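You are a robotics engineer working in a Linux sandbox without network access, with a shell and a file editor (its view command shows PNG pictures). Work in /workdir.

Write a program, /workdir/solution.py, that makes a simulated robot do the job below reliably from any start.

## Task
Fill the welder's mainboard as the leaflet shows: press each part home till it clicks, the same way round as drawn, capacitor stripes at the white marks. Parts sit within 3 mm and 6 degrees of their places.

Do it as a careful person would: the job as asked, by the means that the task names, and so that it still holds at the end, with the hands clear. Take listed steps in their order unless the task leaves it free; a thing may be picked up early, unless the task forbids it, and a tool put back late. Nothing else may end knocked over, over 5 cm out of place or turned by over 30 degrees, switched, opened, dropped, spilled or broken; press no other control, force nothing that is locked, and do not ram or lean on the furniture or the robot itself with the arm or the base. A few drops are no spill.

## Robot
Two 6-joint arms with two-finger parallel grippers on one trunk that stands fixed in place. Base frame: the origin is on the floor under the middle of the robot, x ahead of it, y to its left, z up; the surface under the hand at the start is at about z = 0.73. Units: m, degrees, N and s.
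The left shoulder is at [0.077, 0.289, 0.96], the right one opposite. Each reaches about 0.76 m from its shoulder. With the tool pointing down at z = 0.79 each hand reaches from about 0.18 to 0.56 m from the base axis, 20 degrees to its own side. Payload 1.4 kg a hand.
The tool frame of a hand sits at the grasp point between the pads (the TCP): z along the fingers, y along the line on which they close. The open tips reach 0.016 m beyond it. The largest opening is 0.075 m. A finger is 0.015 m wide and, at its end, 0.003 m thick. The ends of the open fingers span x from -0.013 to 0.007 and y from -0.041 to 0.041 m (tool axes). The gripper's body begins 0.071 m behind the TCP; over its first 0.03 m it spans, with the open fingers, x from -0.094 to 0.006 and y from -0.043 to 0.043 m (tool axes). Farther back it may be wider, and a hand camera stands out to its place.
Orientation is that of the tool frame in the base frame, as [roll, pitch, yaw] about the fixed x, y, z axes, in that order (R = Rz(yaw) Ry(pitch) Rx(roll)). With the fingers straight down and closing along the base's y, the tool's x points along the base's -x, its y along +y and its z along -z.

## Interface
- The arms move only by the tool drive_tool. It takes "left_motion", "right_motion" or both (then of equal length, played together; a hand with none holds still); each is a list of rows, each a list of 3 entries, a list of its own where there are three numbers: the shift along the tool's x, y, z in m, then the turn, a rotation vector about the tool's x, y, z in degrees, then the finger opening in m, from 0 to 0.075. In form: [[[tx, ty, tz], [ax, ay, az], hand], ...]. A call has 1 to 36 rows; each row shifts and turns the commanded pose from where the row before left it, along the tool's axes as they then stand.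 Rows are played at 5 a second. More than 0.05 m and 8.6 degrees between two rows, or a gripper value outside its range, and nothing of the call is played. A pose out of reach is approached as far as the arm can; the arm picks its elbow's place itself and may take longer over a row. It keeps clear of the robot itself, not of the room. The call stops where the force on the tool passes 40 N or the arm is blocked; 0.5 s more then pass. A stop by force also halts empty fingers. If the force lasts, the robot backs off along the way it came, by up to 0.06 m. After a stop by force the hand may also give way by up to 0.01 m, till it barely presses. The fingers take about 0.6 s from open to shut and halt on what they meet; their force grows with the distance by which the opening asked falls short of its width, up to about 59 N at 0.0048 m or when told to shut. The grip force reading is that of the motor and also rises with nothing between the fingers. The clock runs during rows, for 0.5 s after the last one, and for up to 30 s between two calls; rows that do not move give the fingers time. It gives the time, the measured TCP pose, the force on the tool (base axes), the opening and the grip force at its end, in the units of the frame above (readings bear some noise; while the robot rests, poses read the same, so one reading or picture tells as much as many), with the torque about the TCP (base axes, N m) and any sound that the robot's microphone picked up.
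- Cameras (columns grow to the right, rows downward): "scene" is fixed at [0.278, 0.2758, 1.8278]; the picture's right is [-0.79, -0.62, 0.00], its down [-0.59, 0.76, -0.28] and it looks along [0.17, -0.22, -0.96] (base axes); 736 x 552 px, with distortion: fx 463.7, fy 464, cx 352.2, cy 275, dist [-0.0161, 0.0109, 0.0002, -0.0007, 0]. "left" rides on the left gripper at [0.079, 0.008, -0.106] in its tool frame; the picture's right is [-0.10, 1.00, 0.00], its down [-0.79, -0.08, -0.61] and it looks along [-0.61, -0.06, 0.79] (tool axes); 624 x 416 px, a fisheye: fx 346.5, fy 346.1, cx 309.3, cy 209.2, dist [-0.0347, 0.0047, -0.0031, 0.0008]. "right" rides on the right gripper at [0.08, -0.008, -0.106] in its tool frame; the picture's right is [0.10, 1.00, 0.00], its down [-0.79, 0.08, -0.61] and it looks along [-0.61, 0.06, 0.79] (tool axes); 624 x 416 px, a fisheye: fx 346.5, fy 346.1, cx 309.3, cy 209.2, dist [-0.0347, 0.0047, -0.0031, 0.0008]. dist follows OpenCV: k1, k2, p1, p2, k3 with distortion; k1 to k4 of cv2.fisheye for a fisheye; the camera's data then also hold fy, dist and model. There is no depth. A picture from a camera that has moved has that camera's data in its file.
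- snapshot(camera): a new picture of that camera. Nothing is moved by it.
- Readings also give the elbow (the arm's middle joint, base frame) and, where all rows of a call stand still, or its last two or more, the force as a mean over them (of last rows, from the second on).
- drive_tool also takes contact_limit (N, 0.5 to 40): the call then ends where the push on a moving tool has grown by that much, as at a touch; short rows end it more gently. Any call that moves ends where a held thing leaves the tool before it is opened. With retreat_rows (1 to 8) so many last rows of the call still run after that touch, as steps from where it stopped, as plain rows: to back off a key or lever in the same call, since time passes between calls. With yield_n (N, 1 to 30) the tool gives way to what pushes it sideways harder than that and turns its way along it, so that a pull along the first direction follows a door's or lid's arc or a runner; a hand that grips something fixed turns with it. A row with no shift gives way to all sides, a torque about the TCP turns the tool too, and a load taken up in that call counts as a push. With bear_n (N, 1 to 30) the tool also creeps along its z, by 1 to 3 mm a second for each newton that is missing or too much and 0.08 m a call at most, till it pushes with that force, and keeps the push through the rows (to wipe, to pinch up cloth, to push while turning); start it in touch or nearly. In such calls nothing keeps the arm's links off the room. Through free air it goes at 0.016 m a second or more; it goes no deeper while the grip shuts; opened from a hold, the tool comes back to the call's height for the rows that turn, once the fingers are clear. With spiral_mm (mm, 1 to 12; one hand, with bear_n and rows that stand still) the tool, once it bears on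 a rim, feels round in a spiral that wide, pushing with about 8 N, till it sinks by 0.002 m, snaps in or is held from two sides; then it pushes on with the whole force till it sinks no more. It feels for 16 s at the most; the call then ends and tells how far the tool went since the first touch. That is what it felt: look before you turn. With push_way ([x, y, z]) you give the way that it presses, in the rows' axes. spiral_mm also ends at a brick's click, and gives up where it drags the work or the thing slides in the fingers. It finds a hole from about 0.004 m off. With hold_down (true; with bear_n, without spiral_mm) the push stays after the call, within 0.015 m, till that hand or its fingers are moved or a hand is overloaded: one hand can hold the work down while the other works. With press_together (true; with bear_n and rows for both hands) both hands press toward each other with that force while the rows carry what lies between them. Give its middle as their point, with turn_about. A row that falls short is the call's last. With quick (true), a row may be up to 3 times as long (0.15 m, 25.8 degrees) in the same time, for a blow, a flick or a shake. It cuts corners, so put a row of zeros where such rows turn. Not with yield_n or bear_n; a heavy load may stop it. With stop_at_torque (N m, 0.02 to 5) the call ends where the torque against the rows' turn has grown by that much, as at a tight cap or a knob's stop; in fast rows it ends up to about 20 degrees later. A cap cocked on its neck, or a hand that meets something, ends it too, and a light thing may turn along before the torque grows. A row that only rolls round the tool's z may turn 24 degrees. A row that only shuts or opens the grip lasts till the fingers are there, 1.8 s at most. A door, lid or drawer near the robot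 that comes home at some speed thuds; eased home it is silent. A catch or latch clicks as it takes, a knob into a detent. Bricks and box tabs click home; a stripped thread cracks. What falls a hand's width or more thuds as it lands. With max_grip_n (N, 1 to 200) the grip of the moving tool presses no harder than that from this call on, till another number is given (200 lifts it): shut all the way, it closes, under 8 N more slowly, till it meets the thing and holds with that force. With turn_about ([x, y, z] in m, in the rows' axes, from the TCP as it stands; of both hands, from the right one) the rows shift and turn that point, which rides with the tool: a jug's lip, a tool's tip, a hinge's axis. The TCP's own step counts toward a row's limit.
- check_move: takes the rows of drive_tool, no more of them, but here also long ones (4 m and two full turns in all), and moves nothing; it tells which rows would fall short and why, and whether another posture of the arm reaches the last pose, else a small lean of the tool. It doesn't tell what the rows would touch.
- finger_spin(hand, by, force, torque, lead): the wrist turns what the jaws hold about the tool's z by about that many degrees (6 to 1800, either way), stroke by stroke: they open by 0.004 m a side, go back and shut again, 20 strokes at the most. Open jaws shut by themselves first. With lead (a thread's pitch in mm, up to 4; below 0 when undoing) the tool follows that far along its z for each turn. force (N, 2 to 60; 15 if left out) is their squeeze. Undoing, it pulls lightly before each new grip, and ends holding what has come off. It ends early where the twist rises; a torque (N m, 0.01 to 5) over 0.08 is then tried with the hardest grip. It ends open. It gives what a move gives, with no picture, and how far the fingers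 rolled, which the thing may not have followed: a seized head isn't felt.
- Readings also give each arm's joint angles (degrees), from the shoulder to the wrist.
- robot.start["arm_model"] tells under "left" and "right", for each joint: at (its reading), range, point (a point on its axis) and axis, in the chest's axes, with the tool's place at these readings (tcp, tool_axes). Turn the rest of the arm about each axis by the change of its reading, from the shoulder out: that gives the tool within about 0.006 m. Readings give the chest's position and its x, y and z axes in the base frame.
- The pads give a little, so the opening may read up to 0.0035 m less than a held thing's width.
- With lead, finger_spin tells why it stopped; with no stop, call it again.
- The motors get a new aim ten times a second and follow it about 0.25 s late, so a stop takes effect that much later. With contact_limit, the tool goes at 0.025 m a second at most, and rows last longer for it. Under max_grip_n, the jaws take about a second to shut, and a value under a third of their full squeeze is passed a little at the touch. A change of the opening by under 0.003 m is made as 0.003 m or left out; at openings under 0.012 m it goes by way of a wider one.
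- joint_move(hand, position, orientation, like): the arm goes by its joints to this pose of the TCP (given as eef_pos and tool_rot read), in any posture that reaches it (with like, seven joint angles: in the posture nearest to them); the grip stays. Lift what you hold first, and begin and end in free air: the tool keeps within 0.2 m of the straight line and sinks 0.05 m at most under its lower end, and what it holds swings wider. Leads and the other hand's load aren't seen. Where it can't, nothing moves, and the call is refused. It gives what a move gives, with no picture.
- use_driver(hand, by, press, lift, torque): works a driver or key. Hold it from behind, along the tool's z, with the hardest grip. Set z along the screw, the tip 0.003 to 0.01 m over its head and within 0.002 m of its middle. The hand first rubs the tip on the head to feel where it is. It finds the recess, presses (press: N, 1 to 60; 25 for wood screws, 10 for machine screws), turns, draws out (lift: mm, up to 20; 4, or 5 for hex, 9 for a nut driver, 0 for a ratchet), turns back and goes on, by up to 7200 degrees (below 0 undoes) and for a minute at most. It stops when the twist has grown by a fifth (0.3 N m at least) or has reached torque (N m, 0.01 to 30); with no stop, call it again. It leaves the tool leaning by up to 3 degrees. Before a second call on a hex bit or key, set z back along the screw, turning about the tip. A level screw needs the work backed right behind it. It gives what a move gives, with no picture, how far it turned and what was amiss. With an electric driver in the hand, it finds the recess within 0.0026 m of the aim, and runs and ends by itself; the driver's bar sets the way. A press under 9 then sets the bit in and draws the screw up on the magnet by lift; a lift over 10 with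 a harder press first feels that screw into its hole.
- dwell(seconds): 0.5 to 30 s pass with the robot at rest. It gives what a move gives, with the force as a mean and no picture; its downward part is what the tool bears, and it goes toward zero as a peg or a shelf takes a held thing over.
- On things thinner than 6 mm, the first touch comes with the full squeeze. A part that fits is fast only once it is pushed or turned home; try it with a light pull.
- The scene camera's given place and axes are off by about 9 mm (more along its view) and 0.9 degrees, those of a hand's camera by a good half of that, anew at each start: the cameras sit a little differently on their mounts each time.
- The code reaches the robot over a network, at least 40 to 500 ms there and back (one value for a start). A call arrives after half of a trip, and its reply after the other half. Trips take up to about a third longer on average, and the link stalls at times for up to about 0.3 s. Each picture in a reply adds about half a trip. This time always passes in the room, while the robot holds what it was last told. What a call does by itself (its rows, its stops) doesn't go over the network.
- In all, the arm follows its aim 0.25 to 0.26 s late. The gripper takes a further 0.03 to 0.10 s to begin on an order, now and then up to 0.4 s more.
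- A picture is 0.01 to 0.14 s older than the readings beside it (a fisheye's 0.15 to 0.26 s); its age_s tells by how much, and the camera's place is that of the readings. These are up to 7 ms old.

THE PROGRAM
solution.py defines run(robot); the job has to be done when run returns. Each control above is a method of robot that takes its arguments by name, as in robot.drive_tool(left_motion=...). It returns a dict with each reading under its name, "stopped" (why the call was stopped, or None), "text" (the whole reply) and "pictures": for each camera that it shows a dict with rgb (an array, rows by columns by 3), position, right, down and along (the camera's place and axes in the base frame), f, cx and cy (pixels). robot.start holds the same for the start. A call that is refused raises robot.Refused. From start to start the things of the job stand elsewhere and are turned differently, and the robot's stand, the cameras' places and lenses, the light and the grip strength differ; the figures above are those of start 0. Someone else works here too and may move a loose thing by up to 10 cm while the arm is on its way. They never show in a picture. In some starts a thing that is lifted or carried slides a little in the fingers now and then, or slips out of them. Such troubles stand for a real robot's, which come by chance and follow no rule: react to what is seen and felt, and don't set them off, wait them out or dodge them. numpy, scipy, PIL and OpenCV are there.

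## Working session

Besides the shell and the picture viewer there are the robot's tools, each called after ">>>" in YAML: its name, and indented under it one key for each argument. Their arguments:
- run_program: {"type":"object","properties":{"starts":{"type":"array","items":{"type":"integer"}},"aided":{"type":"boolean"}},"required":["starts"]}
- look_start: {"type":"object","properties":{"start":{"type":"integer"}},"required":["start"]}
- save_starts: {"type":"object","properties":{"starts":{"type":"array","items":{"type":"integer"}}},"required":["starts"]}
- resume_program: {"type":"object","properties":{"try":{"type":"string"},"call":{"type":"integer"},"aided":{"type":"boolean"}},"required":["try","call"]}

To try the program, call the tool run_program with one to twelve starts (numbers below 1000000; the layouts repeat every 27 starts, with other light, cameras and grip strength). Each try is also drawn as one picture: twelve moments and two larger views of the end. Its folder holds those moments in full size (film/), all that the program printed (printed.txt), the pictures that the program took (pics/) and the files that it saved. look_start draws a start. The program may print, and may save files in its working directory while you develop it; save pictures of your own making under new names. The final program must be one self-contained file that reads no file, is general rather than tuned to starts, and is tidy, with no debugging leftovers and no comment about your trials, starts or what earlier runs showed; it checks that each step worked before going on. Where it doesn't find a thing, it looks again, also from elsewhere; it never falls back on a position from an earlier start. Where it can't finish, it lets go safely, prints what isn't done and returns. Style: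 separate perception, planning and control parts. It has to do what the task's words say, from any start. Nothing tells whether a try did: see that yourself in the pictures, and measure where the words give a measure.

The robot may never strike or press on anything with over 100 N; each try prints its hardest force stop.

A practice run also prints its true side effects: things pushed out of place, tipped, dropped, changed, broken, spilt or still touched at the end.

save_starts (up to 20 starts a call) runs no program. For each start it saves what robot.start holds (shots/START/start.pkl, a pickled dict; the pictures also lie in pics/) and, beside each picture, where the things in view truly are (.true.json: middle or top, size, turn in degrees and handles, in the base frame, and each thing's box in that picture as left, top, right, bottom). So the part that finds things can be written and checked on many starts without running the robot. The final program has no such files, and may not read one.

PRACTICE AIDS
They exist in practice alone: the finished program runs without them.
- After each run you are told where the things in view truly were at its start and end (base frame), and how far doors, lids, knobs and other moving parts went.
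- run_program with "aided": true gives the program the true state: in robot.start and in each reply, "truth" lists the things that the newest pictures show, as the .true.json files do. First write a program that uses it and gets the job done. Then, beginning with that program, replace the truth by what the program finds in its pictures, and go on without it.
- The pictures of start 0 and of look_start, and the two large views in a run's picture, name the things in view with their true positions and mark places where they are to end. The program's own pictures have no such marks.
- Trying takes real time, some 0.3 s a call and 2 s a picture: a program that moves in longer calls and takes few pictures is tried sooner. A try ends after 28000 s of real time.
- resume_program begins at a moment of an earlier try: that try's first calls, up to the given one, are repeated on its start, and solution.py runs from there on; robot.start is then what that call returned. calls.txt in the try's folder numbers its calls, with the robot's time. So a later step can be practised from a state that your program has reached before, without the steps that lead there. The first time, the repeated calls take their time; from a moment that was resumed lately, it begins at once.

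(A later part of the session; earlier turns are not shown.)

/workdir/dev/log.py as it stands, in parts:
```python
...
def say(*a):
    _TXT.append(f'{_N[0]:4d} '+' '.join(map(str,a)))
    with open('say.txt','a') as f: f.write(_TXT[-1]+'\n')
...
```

View /tmp/a.png

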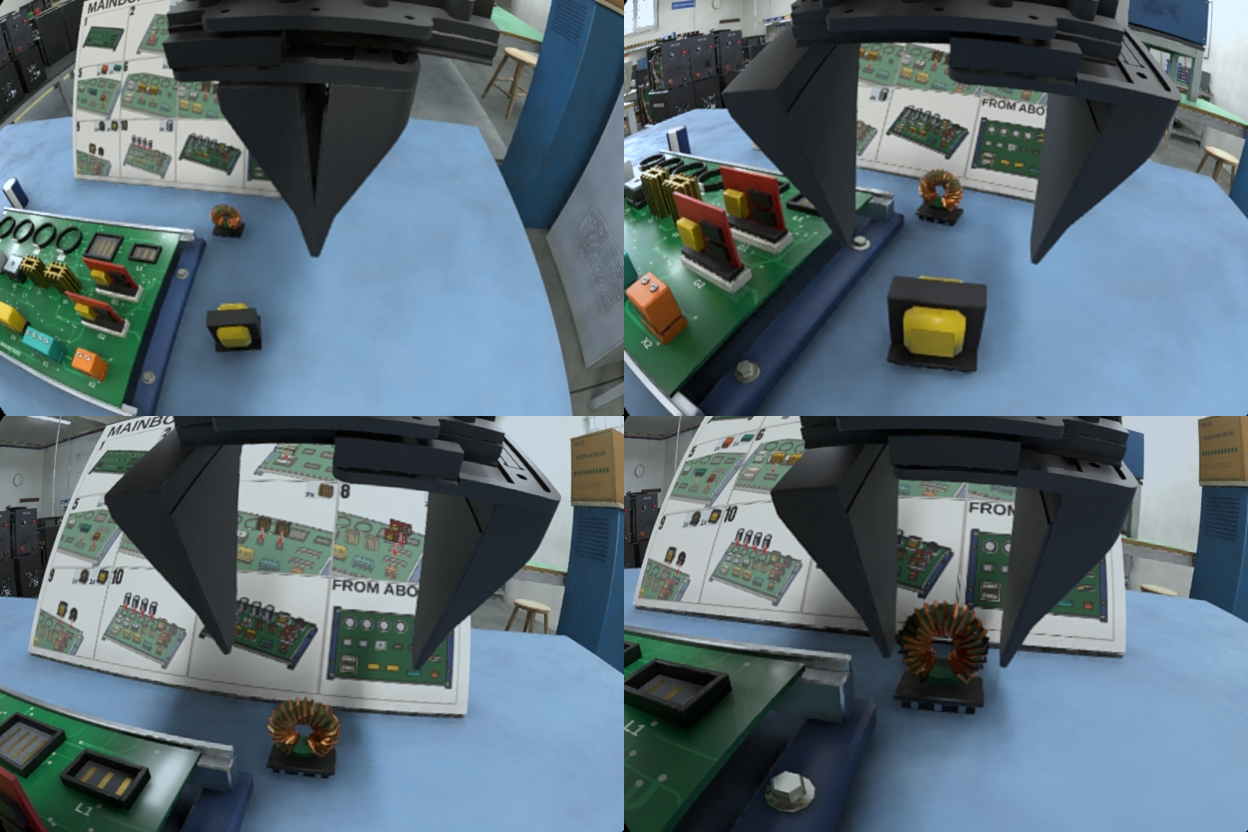

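```bash
cd /workdir/runs; awk '/PLAN F1/{p=1} /PLAN F2/{exit} p' 025_start108/say.txt | cut -c1-130; echo; awk '/PLAN F1/{p=1} /PLAN F2/{exit} p' 025_start121/say.txt | cut -c1-130; echo;  awk '/PLAN C6/{p=1} /PLAN Q1/{exit} p' 025_start115/say.txt | cut -c1-170; grep -h '!!' 025_start115/say.txt 025_start92/say.txt | cut -c1-150
```

```text
  41 PLAN F1 left tilt 5 side -1 cost 0.0 [0.455 0.326 0.729] 
  43 look True True [('fuse', array([0.434, 0.248, 0.73 ]))] [ 3.1  0.6 -0.5  0.1  0.2  0.5] 0.86
  43 PLAN F1 left tilt 10 side -1 cost 0.0 [0.459 0.326 0.729] 
  46 look True True [] [ 0.2 -0.2 -0.2  0.1  0.2 -0.2] 0.91
  48 down [ -0.1  -1.3 -19.3  -0.    0.1  -0.3] [-0.4  0.7  0.   0.   0.1  0.5] 0.92
  51 down [ 1.1  0.6  1.1 -0.1 -0.2 -0.3] [-2.3  0.2 -0.1 -0.  -0.1 -0.3] 0.91
  52 shut 36.6 38.0 [-3.5 -0.8  0.4 -0.2  0.2 -0.9]
  53 down [-0.5 -0.1  0.8 -0.1 -0.2 -0. ] [-1.1  0.6 -0.   0.  -0.  -0.3] 0.79
  58 hover  [ 1.8 -1.3 23.8] [ 0.1  9.  -0.8] b0.83 p0.54 -0.1  
  60 hover  [ 3.  -2.1 11.4] [-0.   8.4 -0.1] b0.82 p0.57 -0.1  
  63 aim    [2.  0.1 8.8] [0.3 8.7 0. ]   
  65 touch  [ 2.9 -0.8  1.8] [ 0.3  8.7 -0.1]   
  68 sweep  [ 2.2 -0.6  1.8] [ 0.2  8.7 -0.3] b0.81 p0.54 -0.2  
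  71 sweep  [ 1.9 -0.5  0.9] [-0.1  8.7 -0.4] b0.81 p0.56 -0.2  
  72 F6     [3.4 0.2 4.8] [ 0.7  0.4 -0.6]   F5.4
  73 F13    [ 4.7 -1.4  2.7] [ 0.5  0.4 -0.7]   F17.0
  74 F19    [ 4.8 -2.   1.1] [ 0.4  0.5 -0.8]   F23.9
  75 F25    [ 3.5 -4.5 -1.5] [-0.   1.  -0.9]   F28.6
  76 F30    [ 3.4 -6.5 -6.5] [-0.3  1.6 -1.1]   F33.1
  77 F26    [ 4.7 -3.2 -3.3] [-3.6  2.7 -1.2]   F28.1
  78 F28    [ 3.8 -4.2 -2.7] [ 4.8  3.8 -0.9]   F24.2
  79 F30    [ 4.  -5.5 -7.8] [ 0.6  5.2 -1.3]   F29.0
  82 end    [ 1.7 -0.4  2.1] [ 1.6  4.9 -0.4] b0.82 p0.60 -0.1  
  86 hover  [ 0.4  0.3 24.3] [ 0.4  9.3 -0.2] b0.84 p0.50 -0.1  
  88 hover  [ 2.4 -1.9 11.7] [ 0.2  8.4 -0.2] b0.81 p0.57 -0.2  
  89 aim    [ 3.9 -2.3  7.1] [-0.1  8.2 -0.1]   
  91 touch  [ 4.2 -2.3  4.4] [-0.1  8.2  0.1]   
  94 sweep  [ 2.7 -0.5  0. ] [-0.3  8.7 -0.7] b0.81 p0.55 -0.3  
  97 sweep  [ 2.5 -0.6 -0. ] [-0.8  8.7 -0.7] b0.81 p0.54 -0.3  
  98 F6     [4.4 0.2 4.5] [ 0.7  0.3 -0.6]   F6.4
  99 F13    [ 5.8 -1.4  2.5] [ 0.5  0.4 -0.8]   F16.8
 100 F19    [ 5.6 -2.   1.1] [ 0.4  0.5 -0.8]   F22.3
 101 F25    [ 5.1 -4.7 -2.5] [ 0.   1.1 -1. ]   F28.0
 102 !! stopped in row 7 (left hand): the arm was blocked (hand on something outside); the commanded pose is now the measured one 
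 102 F30    [ 6.5 -1.2  3.5] [ 1.1  1.6 -1.1]   F5.6
 103 F26    [ 5.6 -4.  -4.9] [-3.7  3.1 -1.2]   F28.9
 104 F28    [ 4.9 -4.4 -3.8] [ 5.   4.4 -1. ]   F28.2
 105 !! stopped in row 5 (left hand): the arm was blocked (hand on something outside); the commanded pose is now the measured one 
 105 F30    [ 6.4 -0.8  1.4] [ 3.9  5.3 -1.1]   F6.1
 107 end    [ 2.6 -0.3  1.6] [ 3.8  5.3 -0.8] b0.81 p0.55 -0.2  
 108 out of step [ 0.3 -0.3 -1.8  1.3  0.1 -0.1]
 113 hover  [ 0.7  1.4 22.6] [ 0.1  8.9 -0.3] b0.83 p0.51 -0.1  
 115 hover  [ 1.5  0.3 12.3] [-0.2  9.5 -1.5] b0.82 p0.58 -0.3  
 117 aim    [2.3 0.6 9. ] [-0.2  9.4  0.1]   
 119 touch  [ 1.7 -0.5  2.2] [-0.5  9.6  0. ]   
 122 sweep  [ 1.5 -0.5  1.4] [-0.6  9.   0.7] b0.82 p0.53 -0.3  
 125 sweep  [-0.7 -0.4  1. ] [-0.6  9.   0.8] b0.81 p0.54 -0.2  
 126 heard  snap
 126 F6     [0.5 0.2 0.4] [0.5 0.3 0.3]  SNAP F4.0
 127 RESULT F1 2

  45 PLAN F1 left tilt 10 side -1 cost 0.0 [0.386 0.307 0.726] 
  47 look True True [] [-0.6 -0.1  0.4  0.   0.2 -0.3] 0.84
  49 down [  0.4   1.5 -18.5   0.3  -0.3   0. ] [-0.8 -0.4 -0.   0.   0.  -0.3] 0.86
  52 down [-0.5  0.1  1.  -0.   0.2 -0.1] [-0.9  0.4 -0.1  0.   0.1  0.9] 0.88
  53 shut 36.7 38.0 [-2.1  0.3  0.2 -0.   0.3  0.8]
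  54 down [-1.3  0.2  0.9  0.   0.1 -0. ] [-0.3 -0.3 -0.  -0.   0.   0.9] 0.87
  59 hover  [ 2.4  0.1 24.5] [0.2 8.6 0.1] b0.78 p0.51 -0.1  
  61 hover  [ 3.1  0.  12.1] [0.1 8.3 0.2] b0.78 p0.51 -0.1  
  62 aim    [ 3.5 -0.7  7.9] [-0.1  8.1  0. ]   
  64 touch  [ 2.9 -1.5  2.3] [-0.4  8.3  0. ]   
  67 sweep  [ 2.5 -0.9  1.4] [-0.5  8.5 -0.5] b0.78 p0.51 -0.3  
  70 sweep  [ 2.5 -0.9  1.5] [-0.7  8.4 -0.3] b0.78 p0.53 -0.2  
  71 F6     [ 4.2 -0.3  5.1] [ 0.3  0.3 -0.5]   F5.6
  72 F13    [ 6.1 -2.1  2.8] [ 0.1  0.2 -0.8]   F16.5
  73 F19    [ 6.9 -2.7  1. ] [-0.1  0.3 -0.9]   F22.6
  74 F25    [ 5.5 -5.1 -1.9] [-0.5  0.5 -0.9]   F28.4
  75 F30    [ 6.2 -7.7 -7.2] [-0.9  1.1 -1.1]   F32.2
  76 F26    [ 6.2 -4.2 -3.5] [-4.2  2.2 -1.2]   F27.9
  77 F28    [ 5.7 -4.8 -3.1] [ 4.3  3.3 -0.9]   F24.3
  78 F30    [ 5.6 -6.7 -8.8] [ 0.2  4.8 -1.3]   F29.5
  81 end    [ 2.  -1.   2.3] [ 1.   5.  -0.8] b0.77 p0.55 -0.3  
  85 hover  [ 0.7 -4.  22.7] [-0.4  9.7 -0.3] b0.78 p0.57 0.0  
  87 hover  [ 4.9 -1.2 12.6] [0.2 8.  0.1] b0.78 p0.50 -0.1  
  88 aim    [ 3.5 -3.3  7.9] [-0.4  8.4  0. ]   
  90 touch  [ 3.8 -2.3  4.1] [-0.2  8.3  0.1]   
  93 sweep  [ 2.5 -0.9  1.6] [-0.3  8.6 -0.3] b0.77 p0.51 -0.2  
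  96 sweep  [ 2.3 -1.   1.5] [-0.5  8.6 -0.5] b0.78 p0.51 -0.2  
  97 F6     [ 3.9 -0.4  5.2] [ 0.8  0.5 -0.7]   F6.2
  98 F13    [ 5.9 -1.9  2.5] [ 0.5  0.4 -0.9]   F16.2
  99 F19    [ 6.9 -2.8  0.9] [ 0.4  0.5 -1.1]   F22.2
 100 F25    [ 6.1 -5.1 -1.8] [ 0.   0.8 -1.1]   F28.3
 101 F30    [ 6.1 -7.5 -7.5] [-0.2  1.5 -1.3]   F32.4
 102 F26    [ 6.  -4.  -3.7] [-3.5  2.6 -1.3]   F29.2
 103 F28    [ 5.3 -4.9 -3.4] [ 5.3  3.5 -1.2]   F23.2
 104 F30    [ 5.  -7.1 -9.4] [ 0.9  5.1 -1.5]   F29.3
 107 end    [ 1.5 -1.1  2.3] [ 2.   5.  -0.7] b0.78 p0.55 -0.3  
 111 hover  [-0.4  1.7 23.4] [0.  9.1 0.1] b0.78 p0.48 -0.1  
 113 hover  [ 1.3  0.8 12.4] [ 0.2  8.4 -0.2] b0.78 p0.52 -0.4  
 114 aim    [2.5 1.8 9.8] [ 0.4  8.1 -0.1]   
 116 touch  [ 1.7 -1.3  3.7] [-0.5  8.2  0. ]   
 119 sweep  [-0.7 -1.   1.8] [-0.6  8.4  0.1] b0.78 p0.50 -0.2  
 120 heard  snap
 120 F6     [-0.4 -0.3  1.5] [ 0.2  0.4 -0. ]  SNAP F2.8
 121 RESULT F1 2

 309 PLAN C6 right tilt 15 side 1 cost 4.0 [ 0.304 -0.291  0.725] 
 314 look True True [] [ 1.  -0.8  0.8  0.9 -0.3  0.5] 0.89
 316 down [  1.7  -1.4 -30.8  -0.1  -0.4  -0.1] [ 1.6  0.1  0.7  0.2 -0.6  0.1] 0.88
 319 down [ 0.6 -0.3 -3.5 -0.2 -0.1 -0.2] [-1.7  0.4 -0.4  0.3 -0.9  0.1] 0.91
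 321 shut 39.0 40.0 [ 0.  -0.2  0.2 -0.2 -0.5 -0.1]
 326 hover  [-1.  -5.7 24. ] [-9.5  3.5 -0.6] b0.76 p0.88 1.2  
 328 hover  [-2.7 -4.4 15.4] [-9.7  3.8  0.1] b0.74 p0.87 1.2  
 330 out of step [ 0.   0.3 -1.6  0.  -0.1 -0.2]
 333 aim    [-6.1 -3.4  7.5] [-9.9  4.6  0.6]   
 335 touch  [-6.1 -2.3  2.4] [-9.9  4.6  0.5]   
 338 sweep  [-4.6 18.8 23.7] [-6.6  7.1  0.4] b0.74 p0.73 1.1  
 339 end    [-4.3 18.6 23.9] [-6.6  7.   0.3] b0.74 p0.73 1.1  
 340 out of step [-0.1  1.8  1.4 -2.2  2.7  0. ]
 344 out of step [ 0.3  0.5 -3.8  1.1  0.3  0.2]
 345 hover  [  3.4 -16.   14.3] [-11.8   3.5  -0. ] b0.72 p0.86 1.3  
 346 out of step [ 0.2 -0.4 -2.2 -0.3  0.1  0.1]
 347 hover  [  6.1 -18.   -0.8] [-12.2   1.7  -0.7] b0.69 p0.84 1.3  
 348 !! stopped in row 5 (right hand): the force on the tool passed its limit at 40 N (the readings are from after the stop); the commanded pose is now the measured one [
 349 end    [  7.2 -21.9  -1.9] [-13.3   1.8   0.1] b0.69 p0.79 1.3  
 350 !! stopped in row 9 (right hand): the force on the tool passed its limit at 40 N (the readings are from after the stop); the commanded pose is now the measured one [
 354 out of step [ 0.  -0.2 -4.2  1.1 -0.   0.1]
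 355 hover  [  8.2 -17.6   4.6] [-12.4   2.   -0.3] b0.69 p0.83 1.5  
 356 !! stopped in row 5 (right hand): the force on the tool passed its limit at 40 N (the readings are from after the stop); the commanded pose is now the measured one [
 357 end    [  9.7 -19.4  -0.9] [-12.9   1.6  -0.5] b0.68 p0.82 1.4  
 358 out of step [ 0.1 -0.4 -4.4  8.8 -0.   0. ]
 359 !! stopped in row 5 (right hand): the force on the tool passed its limit at 40 N (the readings are from after the stop); the commanded pose is now the measured one [
 360 out of step [-0.1  2.  -0.5  2.  -0.  -0. ]
 362 RESULT C6 put back
 369 set down [-2.9 -0.8  2.   0.1  0.4 -0.1] p0.72 1.3 [-1.3, 0.1, 3.2]
 371 PLAN C6 right tilt 20 side 1 cost 1.5 [ 0.357 -0.281  0.724] 
 373 look True True [] [ 1.1  1.2  0.6 -0.   0.1  0.2] 0.89
 375 down [  1.8   0.1 -29.6  -0.1  -0.7   0.2] [ 1.   0.1 -0.   0.  -0.7 -0.2] 0.88
 378 down [ 1.9 -0.3 -3.   0.  -0.2 -0.2] [-0.2  0.4 -0.4  0.  -1.   0.2] 0.93
 380 shut 39.0 40.0 [-1.4  0.2 -0.4 -0.   0.4  0. ]
 385 hover  [-4.5 -2.2 28.1] [-9.3  3.2  0. ] b0.74 p0.90 0.2  
 387 hover  [-4.6 -3.4 14.7] [-10.    4.4   0.4] b0.72 p0.89 0.3  
 389 aim    [-4.7 -2.9  9.5] [-10.1   4.5   0. ]   
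 391 touch  [-2.5 -5.7  1.5] [-10.8   3.9  -0. ]   
 394 sweep  [-0.4  1.2  0.2] [-10.4   4.3   0.2] b0.64 p0.87 0.2  
 395 F6     [-0.8  0.9  0.6] [ 0.2 -0.2  0.1]   F5.5
 396 F13    [-2.2 -1.  -4.1] [-0.2 -0.1  0.3]   F16.6
 397 heard  snap
 397 F19    [-2.9 -2.  -7.6] [-0.4 -0.   0.3]  SNAP F23.3
 399 RESULT C6 0
 348 !! stopped in row 5 (right hand): the force on the tool passed its limit at 40 N (the readings are from after the stop); the commanded pose is no
 350 !! stopped in row 9 (right hand): the force on the tool passed its limit at 40 N (the readings are from after the stop); the commanded pose is no
 356 !! stopped in row 5 (right hand): the force on the tool passed its limit at 40 N (the readings are from after the stop); the commanded pose is no
 359 !! stopped in row 5 (right hand): the force on the tool passed its limit at 40 N (the readings are from after the stop); the commanded pose is no
 617 !! stopped in row 7 (left hand): the arm was blocked; the commanded pose is now the measured one [] 
 646 !! stopped in row 5 (left hand): the force on the tool passed its limit at 40 N (the readings are from after the stop); the commanded pose is now
 527 !! stopped in row 7 (right hand): the arm was blocked; the commanded pose is now the measured one [] 
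 592 !! stopped in row 7 (left hand): the arm was blocked; the commanded pose is now the measured one [] 
 621 !! stopped in row 4 (left hand): the force on the tool passed its limit at 40 N (the readings are from after the stop); the commanded pose is now
```

```bash
cd /workdir/dev; cat src/f_control.py
```

```text
# ----------------------------------------------------------------- Control

STIFFNESS = np.array([80.0, 80, 80, 10, 10, 10])
# How far a command must lead its link to drag it backward and forward.
FRICTION = np.radians([[-0.58, -2.25, -0.9, -1.3, -1.22, -0.94], [0.56, 1.75, 0.8, 1.15, 1.17, 0.94]])
# Play between motor and link, and the lead at which it is taken up.
PLAY = np.radians([[0.19, 0.08, 0, 0, 0.12, 0.09], [0.15, 1.6, 1, 1, 1, 0.85]])
# How far a joint strays from where a short move should leave it.
SCATTER = np.radians([0.1, 0.08, 0.2, 0.08, 0.07, 0.1])
SMALLEST_MOVE = np.radians([0.04, 0.04, 0.08, 0.06, 0.06, 0.1])


class Halted(Exception):
    """The robot has cut a move short."""


class Arm:
    """One arm, moved joint by joint with its friction made up for."""

    def __init__(self, robot, hand, calibration):
        self.robot, self.hand, self.calibration = robot, hand, calibration
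        self.chain = calibration.chains[hand]
        self.friction = FRICTION.copy()
        self.jaw = WIDEST
        self.correction = np.eye(4)
        self.push = np.zeros(3)
        self.sounds = []
        self.command = self.chain.read(robot.start, hand)
        self.aim = self.chain.forward(self.command)
        self.in_step = False
        self.take(robot.start)

    def take(self, reply):
        self.reply = reply
        self.sense(self.chain.read(reply, self.hand))
        self.opening = reply[self.hand + "_opening"]
        self.sounds += re.findall(r"\b(snap|pop)", reply.get("text", "").partition("heard:")[2])
        if "heard:" in reply.get("text", ""):  #dev
            say("heard", reply["text"].partition("heard:")[2].split("\n")[0])  #dev

    def sense(self, joints):
        self.joints = joints
        self.links = joints - PLAY[0] * np.clip((self.command - joints) / PLAY[1], -1, 1)

    def tool(self, links=None):
        return self.correction @ self.calibration.tool(self.hand, self.links if links is None else links)[0]

    def jacobian(self, links, point):
        """How a point that rides with the tool moves and turns, in the base axes."""
        frame, jacobian = self.calibration.tool(self.hand, links)
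        return adjoint(pose(-frame[:3, :3] @ point)) @ jacobian

    def reach(self, goal, links=None):
        return self.calibration.reach(self.hand, inverse(self.correction) @ goal,
                                      self.links if links is None else links)

    def jump(self, joints):
        """Let the arm find its own way to these joints; the command is then known exactly."""
        frame = self.chain.forward(joints)
        position = frame[:3, 3].round(4)
        angles = Rotation.from_matrix(frame[:3, :3]).as_euler("xyz", degrees=True).round(1)
        like = np.insert(np.degrees(joints), 2, 0)
        try:
            self.robot.joint_move(hand=self.hand, position=position.tolist(), orientation=angles.tolist(),
                                  like=like.round(1).tolist())
        except self.robot.Refused:
            return
        self.aim = pose(position, Rotation.from_euler("xyz", angles, degrees=True).as_matrix())
        self.command, self.in_step = joints, True
        self.take(self.robot.dwell(seconds=0.6))

    def regain_step(self):
        """In free air: after a stop, make the robot's command the one that is assumed here."""
        if not self.in_step:
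            self.jump(self.links + self.friction.mean(axis=0))

    def lose_step(self):
        """The robot has given up the command; it now holds about the pose that it reads."""
        self.aim, self.command, self.push = read_pose(self.reply, self.hand), self.joints, np.zeros(3)
        self.in_step = False

    def rows_to(self, command):
        """Rows that take the commanded pose to these joints, rounded as the robot rounds them."""
        goal, rows = self.chain.forward(command), []
        step = step_between(self.aim, goal)
        count = int(max(np.linalg.norm(step[:3]) / 0.047, np.linalg.norm(step[3:]) / (8 * DEG))) + 1
        for left in range(count, 0, -1):
            step = step_between(self.aim, goal) / left
            shift, angles = step[:3].round(4), np.degrees(step[3:]).round(2)
            self.aim = self.aim @ pose(shift, turn(np.radians(angles)))
            rows.append([shift.tolist(), angles.tolist(), round(float(self.jaw), 4)])
        self.command = command
        return rows

    def play(self, commands):
        """Send joint commands, five a second."""
        low, high = self.chain.limits
        commands = np.clip(commands, np.where(np.arange(6) == ELBOW, 0.5 * ELBOW_MIN, low), high)
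        rows = [entry for command in commands for entry in self.rows_to(command)]
        for first in range(0, len(rows), 36):
            reply = self.robot.drive_tool(**{self.hand + "_motion": rows[first:first + 36]})
            self.take(reply)
            clipped = "out of reach" in reply["text"]
            # A block between two calls isn't reported; it shows as a firm push that has gone.
            eased = -self.push[2] > 10 and reply[self.hand + "_force"][2] < -0.4 * self.push[2]
            if reply["stopped"] or clipped or eased:
                say("!!", reply["stopped"], re.findall("out of reach.*", reply["text"]), "EASED" * bool(eased and not reply["stopped"]))  #dev
                self.lose_step()
                if clipped and not reply["stopped"]:
                    self.regain_step()
                raise Halted

    def lead(self, sides):
        return np.where(sides > 0, self.friction[1], self.friction[0])

    def slack(self, share=0.6):
        """A command under which no joint slips."""
        middle = self.friction.mean(axis=0)
        return self.links + middle + share * (np.clip(self.command - self.links, *self.friction) - middle)

    def follow(self, path, least=SMALLEST_MOVE, learn=True):
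        """Take the links along a path of joint angles; a joint doesn't turn back for less than the least move."""
        commands, resting = [], self.slack()
        held, sides, run = self.links, np.zeros(6), np.zeros(6)
        for links in path:
            move = links - held
            moving = (np.abs(move) > least) | (move * sides > 0)
            turning = moving & (move * sides <= 0)
            sides = np.where(moving, np.sign(move), sides)
            if turning.any() and not commands:
                commands.append(np.where(turning, held + 0.85 * self.lead(sides), resting))
            run = np.where(turning, 0, run) + moving * np.abs(move)
            held = np.where(moving, links, held)
            commands.append(np.where(sides == 0, resting, held + self.lead(sides)))
        self.push = np.zeros(3)
        fast = np.abs(np.diff([self.links, *path], axis=0)).max() > 4 * DEG
        self.play(commands + commands[-1:] * (3 if fast else 1))
        astray = np.abs(held - self.links).max() if learn else 0
        if astray > 1.5 * DEG:
            say("out of step", ((held - self.links) / DEG).round(1))  #dev
            self.in_step = False
        if astray > 6 * DEG:
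            self.lose_step()
            raise Halted
        if learn and self.in_step:
            miss = np.clip(held - self.links, -0.6 * DEG, 0.6 * DEG) * (run > 0.5 * DEG)
            self.friction += 0.4 * miss * [sides < 0, sides > 0]
            self.friction = np.clip(self.friction, FRICTION - 0.9 * DEG, FRICTION + 0.9 * DEG)

    def line(self, links, goal, shares):
        """The joints at these shares of the straight way to a goal."""
        start, path = self.tool(links), []
        for share in shares:
            links = self.reach(blend(start, goal, share), links)[0]
            path.append(links)
        return path

    def glide(self, *legs):
        """Move the tool in straight lines; a leg is a goal pose and a step length."""
        path = [self.links]
        for goal, pace in legs:
            step = step_between(self.tool(path[-1]), goal)
            count = int(max(np.linalg.norm(step[:3]), 0.3 * np.linalg.norm(step[3:])) / pace) + 2
            shares = np.arange(1, count + 1) / count
            path += self.line(path[-1], goal, 0.4 * shares + 0.3 * (1 - np.cos(np.pi * shares)))
        self.follow(path[1:], 2 * SMALLEST_MOVE)

    def creep(self, goal):
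        """Go slowly toward a pose that the tool may not get to."""
        rows = int(np.linalg.norm(goal[:3, 3] - self.tool()[:3, 3]) / (2.5 * MM)) + 2
        self.follow(self.line(self.links, goal, np.arange(1, rows + 1) / rows), learn=False)

    def landing(self, links, grip, goal):
        """How a held part would miss its goal if the shoulder lowered it, and how the joints change that."""
        jacobian = self.jacobian(links, grip[:3, 3])
        onto_level = np.eye(6)
        onto_level[:2, 2] = -jacobian[:2, SHOULDER] / jacobian[2, SHOULDER]
        return onto_level @ pose_error(self.tool(links) @ grip, goal), onto_level @ jacobian

    def nudge(self, grip, goal, height, leeway):
        """Bring a held part closer to this height over its goal with the fewest joints; False if it is there."""
        error, jacobian = self.landing(self.links, grip, goal)
        error[2] += height
        return self.correct(error, jacobian, leeway)

    def steer(self, goal, leeway):
        return self.correct(pose_error(self.tool(), goal), self.jacobian(self.links, np.zeros(3)), leeway)

    def correct(self, error, jacobian, leeway):
        error, jacobian = error / leeway, jacobian / leeway[:, None]
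        if np.abs(error).max() < 1:
            return False
        options = []
        for count in range(1, 7):
            for chosen in map(list, itertools.combinations(range(6), count)):
                move = np.zeros(6)
                move[chosen] = np.linalg.lstsq(jacobian[:, chosen], error, rcond=None)[0]
                risk = ((jacobian[:, chosen] * SCATTER[chosen]) ** 2).sum()
                options.append((((jacobian @ move - error) ** 2).sum() + risk, move))
        move = min(options, key=lambda option: option[0])[1]
        self.follow([self.links + move * share for share in (0.5, 1)])
        return True

    def lower(self, point, depth):
        """Lower a point that rides with the tool, by the shoulder alone."""
        move = np.eye(6)[SHOULDER] * -depth / self.jacobian(self.links, point)[2, SHOULDER]
        self.follow([self.links + move * share for share in np.linspace(0, 1, 6)[1:]], learn=False)

    def bear(self, point, force, way, goal=None, rows=5):
        """Press with a point that rides with the tool, ready to give this way, while the tool goes to a goal."""
        shares = np.linspace(0, 1, rows + 1)
        path = [self.links] * len(shares) if goal is None else self.line(self.links, goal, shares)
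        jacobians = [self.jacobian(links, point) for links in path]
        giving = np.linalg.solve(jacobians[-1], np.r_[way / np.linalg.norm(way) * MM, 0, 0, 0]) / (0.05 * DEG)
        middle, band = self.friction.mean(axis=0), np.ptp(self.friction, axis=0) / 2
        ready = band * np.clip(giving + (path[-1] - self.links) / (0.3 * DEG), -1, 1)
        commands = [links + middle + ready + jacobian[:3].T @ push / STIFFNESS
                    for links, jacobian, push in zip(path, jacobians, np.linspace(self.push, force, len(shares)))]
        self.push = force
        self.play([commands[0] - 0.15 * ready] + commands[1:] + commands[-1:])

    def relax(self):
        """Slowly take all push off the tool; a firm one in two steps, to feel that it was still there."""
        for share in (0.7, 0) if np.linalg.norm(self.push) > 15 else (0,):
            rows = 2 + int((1 - share) * np.linalg.norm(self.push) / 4)
            rest = self.links + self.friction.mean(axis=0)
            self.push = share * self.push
            self.play(np.linspace(self.command, rest + share * (self.command - rest), rows + 1)[1:])

    def set_jaw(self, opening):
        self.jaw = min(opening, WIDEST)
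        self.play([self.slack(0.85)] * 2)


class Eye:
    """A hand's camera."""

    def __init__(self, robot, arm):
        self.robot, self.arm, self.gripper = robot, arm, Gripper(arm.hand)
        data = robot.start["pictures"][arm.hand]
        self.lens = Lens(data)
        self.mount = self.nominal = inverse(read_camera(data)) @ arm.chain.forward(arm.joints)

    def view(self, data):
        return View(self.lens, data["rgb"], self.arm.tool(), self.mount, self.gripper.pieces(self.arm.opening))

    def look(self):
        """A new view; the camera's data tell where the arm has crept to since its last reading."""
        arm = self.arm
        data = self.robot.snapshot(camera=arm.hand)["pictures"][arm.hand]
        arm.sense(arm.chain.reach(read_camera(data) @ self.nominal, arm.joints)[0])
        return self.view(data)
```

```bash
cd /workdir/runs; python3 - <<'E'
import glob,re,numpy as np
np.set_printoptions(precision=1,suppress=True,linewidth=200)
A=[]
vec=lambda l,i=0:np.array(re.findall(r'\[(.*?)\]',l)[i].split(),float)
for f in sorted(glob.glob('/workdir/runs/02[1245]_*/say.txt')):
    cur=None; fuse=False
    for l in open(f):
        w=l.split()
        if len(w)<2: continue
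        if w[1]=='PLAN':
            side=int(w[w.index('side')+1]); fuse=w[2] in('F1','F2') and w[3] in('left','right'); lab=w[2]; tilt=w[w.index('tilt')+1]
        if not fuse: continue
        if w[1]=='aim': cur=dict(run=f.split('/')[-2],lab=lab,side=side,tilt=tilt,aim=vec(l)*[-side,1,1],sw=[],ok=False); A.append(cur)
        if w[1]=='touch': cur['touch']=vec(l)*[-side,1,1]; cur['ang']=vec(l,1)
        if w[1]=='sweep': cur['sw'].append(vec(l)*[-side,1,1])
        if w[1]=='RESULT' and w[-1] in '012': cur['ok']=True
for a in sorted([a for a in A if 'touch' in a],key=lambda a:a['touch'][0]):
    print(a['run'],a['lab'],a['side'],a['tilt'].rjust(3),'OK ' if a['ok'] else 'BAD',a['aim'],a['touch'],a['ang'],*a['sw'])
E
```

```text
022_start66 F2 -1  25 OK  [ 2.  -1.1  8.4] [ 0.2 -2.1  3.5] [-0.5  8.1  0. ] [-2.2 -2.9  2.9] [-1.4 -2.8  1.2]
021_start44 F2 -1  30 OK  [ 2.7 -1.5  8. ] [ 0.5 -1.   2.4] [-0.9  9.5  0.3] [ 0.8 -0.4  4.8]
022_start65 F1 -1  10 OK  [ 3.5  0.9 11.2] [ 0.6 -0.7  2.6] [-0.4  8.8  0.1] [ 1.  -1.1  1.8]
025_start115 F1 -1  10 OK  [ 1.8 -1.8  8.6] [ 0.7 -1.5  4.8] [-0.1  8.3  0.1] [-0.5 -1.2  2.2]
021_start64 F2 -1  10 OK  [ 2.5 -1.3  7.2] [1.  0.1 3. ] [0.1 8.2 0.2] [-0.6 -1.3  0.6]
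021_start57 F1 -1  10 OK  [ 3.6 -0.   9.9] [ 1.4 -0.6  3.9] [-0.2  8.6  0.1] [-0.5 -1.1  1. ]
024_start98 F2 -1  25 OK  [1.8 0.6 8.7] [ 1.4 -2.6  3.9] [-0.6  8.1 -0.3] [-0.2 -2.3  3.2]
025_start93 F2 -1  10 OK  [ 2.  -1.7  8.7] [ 1.4 -2.   4.2] [-0.5  8.4 -0. ] [-0.4 -1.9  3.3]
025_start96 F1 -1  10 OK  [ 4.4  0.5 10.4] [1.4 0.3 0.8] [-0.4  8.2  0.2] [2.4 0.2 1.4] [-1.   0.2  0.5]
021_start35 F1 1   5 OK  [ 2.5  0.  11.2] [ 1.5 -1.6  3.3] [-0.4 -7.9 -0.2] [ 1.9 -1.1  2.4] [-0.6 -0.9  1.3]
021_start57 F2 -1  10 OK  [2.5 0.4 8.8] [ 1.6 -0.4  3.6] [-0.3  8.6 -0.1] [-0.5 -1.3  1.7]
022_start84 F1 -1  10 OK  [ 3.7 -1.4  8.6] [ 1.6 -0.2  3.6] [-0.1  8.5  0.2] [-1.2 -0.5  0.7]
024_start90 F2 -1   5 OK  [ 3.7  0.6 10.9] [ 1.6 -1.   2.2] [-0.4  8.4  0.1] [ 2.7 -1.1  2.3] [-0.8 -1.2  1.1]
025_start109 F2 -1  20 OK  [ 3.6 -0.3  8.1] [ 1.6 -1.4  4.1] [-0.5  8.2  0.2] [ 2.2 -1.4  3.5] [-1.6 -1.6  2.2]
021_start30 F2 -1  10 OK  [ 2.3 -1.2  7.7] [ 1.7 -1.   3.9] [-0.3  8.2 -0. ] [-0.6 -1.7  1.9]
022_start34 F2 -1  10 OK  [ 3.1 -0.2 10.3] [ 1.7 -1.2  1.8] [-0.5  8.6  0.2] [ 2.4 -1.9  1.6] [-0.8 -1.7  0.9]
024_start95 F2 -1  10 OK  [ 2.4 -0.3 10. ] [ 1.7 -1.1  3.6] [-0.8  8.6 -0.2] [-1.2 -1.6  1.6]
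025_start108 F1 -1  10 OK  [2.3 0.6 9. ] [ 1.7 -0.5  2.2] [-0.5  9.6  0. ] [ 1.5 -0.5  1.4] [-0.7 -0.4  1. ]
025_start121 F1 -1  10 OK  [2.5 1.8 9.8] [ 1.7 -1.3  3.7] [-0.5  8.2  0. ] [-0.7 -1.   1.8]
024_start82 F1 -1  10 OK  [ 3.9  0.8 10.6] [ 1.8 -1.4  4.1] [-0.5  8.9  0.2] [-0.8 -1.4  2.9]
024_start83 F1 -1  10 OK  [ 3.3  1.  11.4] [ 1.8 -0.9  3.4] [0.  8.3 0.1] [ 2.  -1.3  2.6] [-0.6 -1.6  1.7]
025_start96 F2 -1   5 OK  [ 3.  -0.5  8.3] [1.8 0.  5.7] [0.5 8.7 0.1] [ 0.5 -1.4  2. ]
021_start28 F1 -1   5 OK  [ 2.3  0.3 10.8] [ 1.9 -0.5  3. ] [-0.1  8.7 -0.1] [-0.7 -0.6  2.9]
025_start110 F1 -1  10 OK  [ 2.1 -1.3  8.8] [ 1.9 -1.1  3.3] [-0.5  9.  -0. ] [-0.9 -0.8  2.6]
021_start33 F2 -1  10 OK  [ 2.3 -1.9  8. ] [ 2.  -1.   3.5] [-0.5  8.1 -0.1] [-0.8 -1.3  1.4]
021_start62 F1 -1  10 OK  [ 3.6  0.7 11. ] [ 2.  -1.4  4.6] [-0.4  8.8  0.1] [-0.7 -1.3  1.7]
022_start59 F1 -1  10 OK  [ 3.3 -0.1 10.1] [ 2.  -0.9  4.6] [-0.4  8.4 -0.1] [-0.3 -1.4  1.6]
024_start85 F2 -1   5 OK  [ 3.2 -0.2 10.8] [ 2.  -2.1  4.1] [-0.7  8.6  0. ] [-0.4 -0.7  0.3]
021_start54 F2 -1  10 OK  [ 3.6 -0.6  9.1] [ 2.1 -0.6  2.8] [-0.4  8.4 -0. ] [ 1.1 -1.   0.7]
022_start37 F2 -1  10 OK  [ 2.9 -0.2  8.7] [ 2.1 -0.8  3.6] [-0.3  8.5  0.2] [-0.8 -1.2  1.7]
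024_start81 F2 -1  10 OK  [ 2.  -1.5  8.2] [ 2.1 -0.   1.1] [0.1 8.2 0.2] [ 2.4 -0.8  0.6] [-0.8 -0.8  0.2]
022_start73 F2 -1   5 OK  [4.2 0.  9.3] [ 2.2 -0.   3.4] [0.2 9.2 0.1] [ 0.6 -0.8  1.1]
024_start81 F1 -1   5 OK  [ 1.6 -1.1  7.1] [ 2.2 -0.7  2.9] [ 0.4  8.8 -0.3] [-1.   0.1  1.8]
024_start85 F1 -1  10 OK  [ 2.7 -1.1  6.5] [ 2.2 -1.4  4. ] [-0.5  8.8  0.1] [-0.6 -0.5  1.6]
025_start121 F2 -1   0 OK  [ 2.8 -1.5  6.3] [ 2.2 -1.2  3.7] [-0.3  9.   0.1] [ 0.1 -1.1  2.3]
025_start93 F1 1   5 OK  [ 1.1 -0.   8.7] [ 2.2 -0.7  4.1] [ 0.1 -9.  -0.1] [-1.  -0.7  0.9]
021_start30 F1 -1  10 OK  [ 3.9 -0.5  9.7] [ 2.3 -1.5  1. ] [-0.5  9.1  0.2] [ 2.8 -1.4  0.9] [ 2.6 -1.3  1. ]
024_start90 F1 -1  10 OK  [ 2.3 -1.7  7.2] [ 2.3 -0.4  3.3] [-0.1  8.6 -0.1] [-0.7 -0.2  2.2]
024_start97 F2 -1  30 OK  [ 3.5  0.5 10.9] [ 2.3 -2.   4.1] [-0.6  8.5 -0.2] [-0.5 -3.   1. ] [-0.5 -3.1  1.1]
025_start91 F2 -1  10 OK  [ 2.9 -1.8  7.5] [ 2.3 -0.2  3.7] [0.2 8.3 0.1] [-0.5 -1.1  1.7]
021_start62 F2 -1  25 OK  [ 3.  -1.3  7.5] [ 2.4 -2.5  2.9] [ 0.2  8.5 -0.1] [ 2.1 -2.6  1.9] [ 2.  -2.6  1.6]
022_start34 F1 -1  10 OK  [ 3.1 -0.2  8.9] [ 2.4 -0.6  3.4] [ 0.2  8.7 -0.1] [-0.7 -0.7  0.9]
024_start83 F2 -1   0 OK  [ 2.4 -1.2  6.4] [2.4 0.4 3. ] [-0.5  8.7  0.1] [ 2.2 -0.1  2. ] [-0.8 -0.1 -0.2]
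024_start94 F1 -1  10 OK  [ 2.9 -0.1  9.1] [ 2.4 -0.5  2.7] [-0.2  8.4 -0. ] [ 1.3 -0.2  0.6] [-0.6 -0.2  0. ]
022_start69 F2 -1   5 OK  [ 3.4 -1.3  8.9] [ 2.5 -0.6  2.4] [-0.1  7.9  0. ] [ 2.2 -0.7  2. ] [-0.9 -1.   1.2]
022_start73 F1 -1  15 OK  [3.5 0.2 9.8] [ 2.5 -1.9  4.6] [-0.5  8.7 -0.2] [-0.9 -1.3  2.8]
024_start94 F2 -1   0 OK  [ 2.3 -0.6  9.1] [ 2.5 -1.8  5.6] [-0.5  8.1 -0.1] [ 0.7 -1.7  3.2]
025_start109 F1 -1   5 OK  [ 3.5 -1.2  8.1] [ 2.5 -0.8  4.1] [-0.3  8.4 -0. ] [-0.5 -0.5  2.4]
025_start110 F2 -1   0 OK  [ 2.4 -0.1  8.9] [ 2.5 -0.8  4.8] [-0.2  8.5 -0.3] [ 0.7 -1.6  2.9]
025_start115 F2 -1  10 OK  [3.2 0.3 8.9] [2.5 0.6 6.3] [-0.2  8.6  0.1] [-0.8 -1.9  5.5]
025_start91 F1 -1  10 OK  [ 2.4 -1.7  9.3] [ 2.5 -2.4  4. ] [-0.4  9.2 -0.5] [-0.7 -1.7  1.9]
024_start89 F2 -1  25 OK  [ 2.  -0.8  6.7] [ 2.6 -2.8  4.7] [-0.3  8.2 -0.1] [-2.4 -3.1  2.2] [-2.1 -3.2  2. ]
024_start97 F1 -1  15 OK  [ 4.1 -0.7  9.2] [ 2.6 -2.5  3.5] [-0.5  9.4  0.2] [-0.  -1.4  1. ]
021_start64 F1 -1  10 OK  [ 3.   0.1 10.1] [ 2.8 -1.6  1.4] [-0.3  9.  -0.2] [ 2.4 -0.6  1.6] [-1.1 -0.7  0.9]
024_start95 F1 -1   5 OK  [ 1.8 -1.7  6.9] [ 2.8 -1.5  3.6] [-0.4  8.  -0.2] [-0.1 -1.   2.3]
021_start33 F1 -1  10 OK  [ 3.2 -0.2  9.1] [ 2.9 -0.9  5. ] [-0.1  8.6  0. ] [ 0.1 -0.8  1.8]
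021_start44 F1 -1  10 OK  [ 2.5 -1.   6.9] [ 2.9 -1.4  2.5] [ 0.1  8.9 -0.1] [ 2.6 -0.9  2.2] [-0.7 -0.8  1.9]
025_start108 F1 -1  10 BAD [2.  0.1 8.8] [ 2.9 -0.8  1.8] [ 0.3  8.7 -0.1] [ 2.2 -0.6  1.8] [ 1.9 -0.5  0.9]
025_start121 F1 -1  10 BAD [ 3.5 -0.7  7.9] [ 2.9 -1.5  2.3] [-0.4  8.3  0. ] [ 2.5 -0.9  1.4] [ 2.5 -0.9  1.5]
025_start99 F2 -1  10 OK  [ 2.1 -0.5  8.5] [ 2.9 -0.4  3.5] [-0.2  8.2 -0.1] [-0.6 -1.2  2.1]
022_start36 F1 -1  10 OK  [ 3.2 -0.2 10.4] [ 3.  -2.2  4. ] [-0.2  8.5 -0.1] [-0.6 -1.4  2.9]
022_start37 F1 -1  10 OK  [ 3.4 -0.7 10.3] [ 3.  -0.8  5.5] [-0.1  7.9  0. ] [ 2.7 -1.5  3.1] [-0.7 -1.8  2.2]
022_start68 F1 -1  10 OK  [ 3.5 -0.4  9.7] [ 3.  -1.5  2.3] [-0.2  9.1 -0.3] [ 1.8 -0.6  0.9] [-0.2 -0.6  0.6]
022_start72 F1 -1  15 OK  [ 3.3 -0.5  9.1] [ 3.  -1.5  2.9] [-0.3  9.2 -0.1] [-0.7 -0.4  1.1]
022_start84 F2 -1   5 OK  [ 2.3 -1.5  7.1] [ 3.  -1.2  3.5] [-0.2  8.5 -0.2] [-0.8 -0.6  1.5]
024_start82 F2 -1  10 OK  [2.7 0.6 9.4] [ 3.  -1.6  4.8] [-0.4  8.5  0. ] [-0.9 -2.1  2.6]
025_start100 F2 -1   5 OK  [ 1.7 -1.2  7.5] [ 3.  -1.1  4.4] [ 0.1  8.3 -0.2] [-0.8 -1.   2.8]
022_start59 F2 -1  10 OK  [ 3.  -0.9  8.8] [ 3.1 -1.6  4.9] [-0.4  8.2 -0.3] [-0.5 -2.2  2.7]
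022_start65 F2 -1  10 OK  [ 2.8 -0.2  8.8] [ 3.1 -1.6  4.2] [-0.   8.1 -0.1] [-0.6 -1.1  2. ]
022_start66 F1 1   5 OK  [ 2.4  1.  11.9] [ 3.1 -1.4  6.5] [ 0.  -8.8  0.2] [-0.1 -1.5  4.4]
022_start68 F2 -1   5 OK  [2.5 0.1 9.4] [ 3.1 -0.7  1.2] [-0.3  8.4 -0. ] [ 2.5 -0.6  1.3] [-0.8 -0.7  0.5]
022_start87 F1 -1  10 OK  [ 3.7 -1.5  9.9] [ 3.1 -2.1  2.1] [-0.5  7.9 -0.2] [ 2.5 -1.1  1.8] [ 1.2 -1.3  1.7]
024_start88 F1 -1  10 OK  [ 3.5 -2.5  6.4] [ 3.1 -2.   4. ] [-0.3  9.3  0.2] [-0.9 -1.5  1.6]
024_start88 F2 -1  10 OK  [ 3.5 -1.8  7.5] [ 3.1 -1.   2.4] [-0.3  7.9 -0. ] [ 2.2 -1.   1.9] [-0.9 -1.5  1. ]
025_start100 F1 -1   5 OK  [ 3.1 -0.3  8.9] [ 3.1 -0.8  1.9] [-0.3  8.1 -0.2] [ 2.4 -0.5  1.8] [-0.8 -0.7  0.6]
025_start92 F1 -1  10 OK  [ 2.6 -1.   7.5] [ 3.1 -1.3  1.3] [-0.5  8.6  0. ] [ 2.6 -0.2  0.8] [-0.1 -0.5  0.2]
021_start35 F2 -1  20 OK  [ 2.4 -0.4  9.5] [ 3.2 -3.4  3.4] [-1.2  8.3 -0.5] [ 0.2 -2.5  3. ] [-0.9 -2.7  2.3]
022_start72 F2 -1  10 OK  [3.4 0.4 9.4] [ 3.2 -1.1  3. ] [ 0.1  7.9 -0.2] [-0.4 -1.4  1.2]
021_start54 F1 -1  10 OK  [ 2.8 -1.5  9.1] [ 3.3 -1.2  4.1] [-0.3  7.9 -0.1] [ 1.1 -0.7  2. ]
021_start63 F1 -1  10 OK  [ 1.8 -2.1  7.4] [ 3.4 -2.2  2.5] [-0.6  8.3 -0. ] [ 2.8 -1.4  2.6] [-0.6 -1.3  2. ]
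024_start85 F1 -1  10 BAD [ 2.4 -2.5  8.2] [ 3.4 -1.3  1.4] [0.3 8.6 0. ] [ 2.9 -0.6 -0.2] [ 2.2 -0.9  0. ]
025_start81 F1 -1  10 OK  [ 1.9 -1.5  6.9] [ 3.4 -0.8  2.9] [ 0.1  8.6 -0. ] [-1.  -0.1  0.3]
022_start69 F1 -1  10 OK  [ 2.7 -1.7  8.9] [ 3.5 -1.5  3.6] [-0.1  8.3 -0.2] [ 1.3 -0.7  1.7] [-0.9 -0.8  1.3]
021_start28 F2 -1  30 OK  [ 3.5 -0.9  8.7] [ 3.6 -3.   2.4] [-0.8  8.7 -0.4] [ 0.4 -2.9  1.4] [ 0.6 -2.8  1.3]
024_start89 F1 -1  10 OK  [ 2.3 -0.7  9.4] [ 3.6 -1.5  4.2] [-0.1  8.5 -0.1] [-0.2 -1.   1.6]
025_start81 F2 -1  10 OK  [ 3.5 -0.3  8.8] [ 3.6 -1.1  3.9] [ 0.   8.4 -0. ] [-0.5 -1.2  2.4]
024_start98 F2 -1  25 BAD [ 3.8 -0.7  9.1] [ 3.7 -3.   2.4] [-0.7  8.4 -0.4] [ 0.8 -2.9  1.5] [ 0.7 -3.1  1.5]
021_start63 F2 -1   5 OK  [3.5 0.1 9.6] [ 3.8 -1.8  1.8] [-0.6  8.5 -0.1] [ 2.6 -1.3  1.7] [-0.6 -1.5  0.8]
024_start98 F2 -1  25 BAD [ 4.3 -0.9  9.4] [ 3.8 -2.6  3.7] [ 0.   8.6 -0.1] [-2.9 -2.5  3.3]
025_start108 F2 -1  10 OK  [ 2.5 -1.4  6.9] [ 3.8 -1.2  3.6] [-0.2  7.9 -0.2] [-0.3 -1.6  0.9]
025_start121 F1 -1  10 BAD [ 3.5 -3.3  7.9] [ 3.8 -2.3  4.1] [-0.2  8.3  0.1] [ 2.5 -0.9  1.6] [ 2.3 -1.   1.5]
022_start36 F2 -1   5 OK  [ 3.  -1.4  9.2] [ 3.9 -1.   4.7] [ 0.3  7.9 -0.3] [-0.4 -1.2  2.8]
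022_start87 F2 -1  10 OK  [4.3 0.7 9.9] [ 3.9 -1.9  3.5] [ 0.3  8.7 -0.2] [-0.6 -2.4  1.3]
025_start99 F1 -1  15 OK  [ 3.7 -0.4  8.8] [ 3.9 -1.6  4.1] [-0.4  8.9 -0.2] [ 1.8 -1.3  2.3] [ 0.1 -1.4  0.8]
024_start59 F2 -1  10 OK  [ 3.1 -1.1  8.5] [ 4.  -1.7  4.6] [ 0.1  8.3 -0.2] [ 1.8 -1.9  3.3] [-0.5 -2.6  2.3]
024_start98 F1 -1  10 OK  [ 3.6 -0.8  8.4] [ 4.  -1.5  1.4] [-0.4  8.9 -0.1] [ 2.8 -0.4  1.3] [-0.8 -0.4  0.6]
025_start108 F1 -1  10 BAD [ 3.9 -2.3  7.1] [ 4.2 -2.3  4.4] [-0.1  8.2  0.1] [ 2.7 -0.5  0. ] [ 2.5 -0.6 -0. ]
024_start59 F1 -1  10 OK  [ 3.2 -1.6  7.2] [ 4.3 -1.4  2.6] [-0.4  8.2 -0.1] [ 3.  -1.1  2.2] [ 2.  -1.3  2. ]
024_start85 F1 -1  10 BAD [ 4.1  0.8 10.9] [ 4.5 -1.2  1.1] [-0.   8.4 -0.1] [ 3.  -0.7 -0.2] [ 2.5 -0.8 -0.2]
025_start92 F2 -1  10 OK  [ 3.3 -2.2  7.5] [ 4.6 -2.1  0.9] [-0.3  8.4  0. ] [ 2.6 -0.9  0.7] [-0.6 -0.9  0.2]
```

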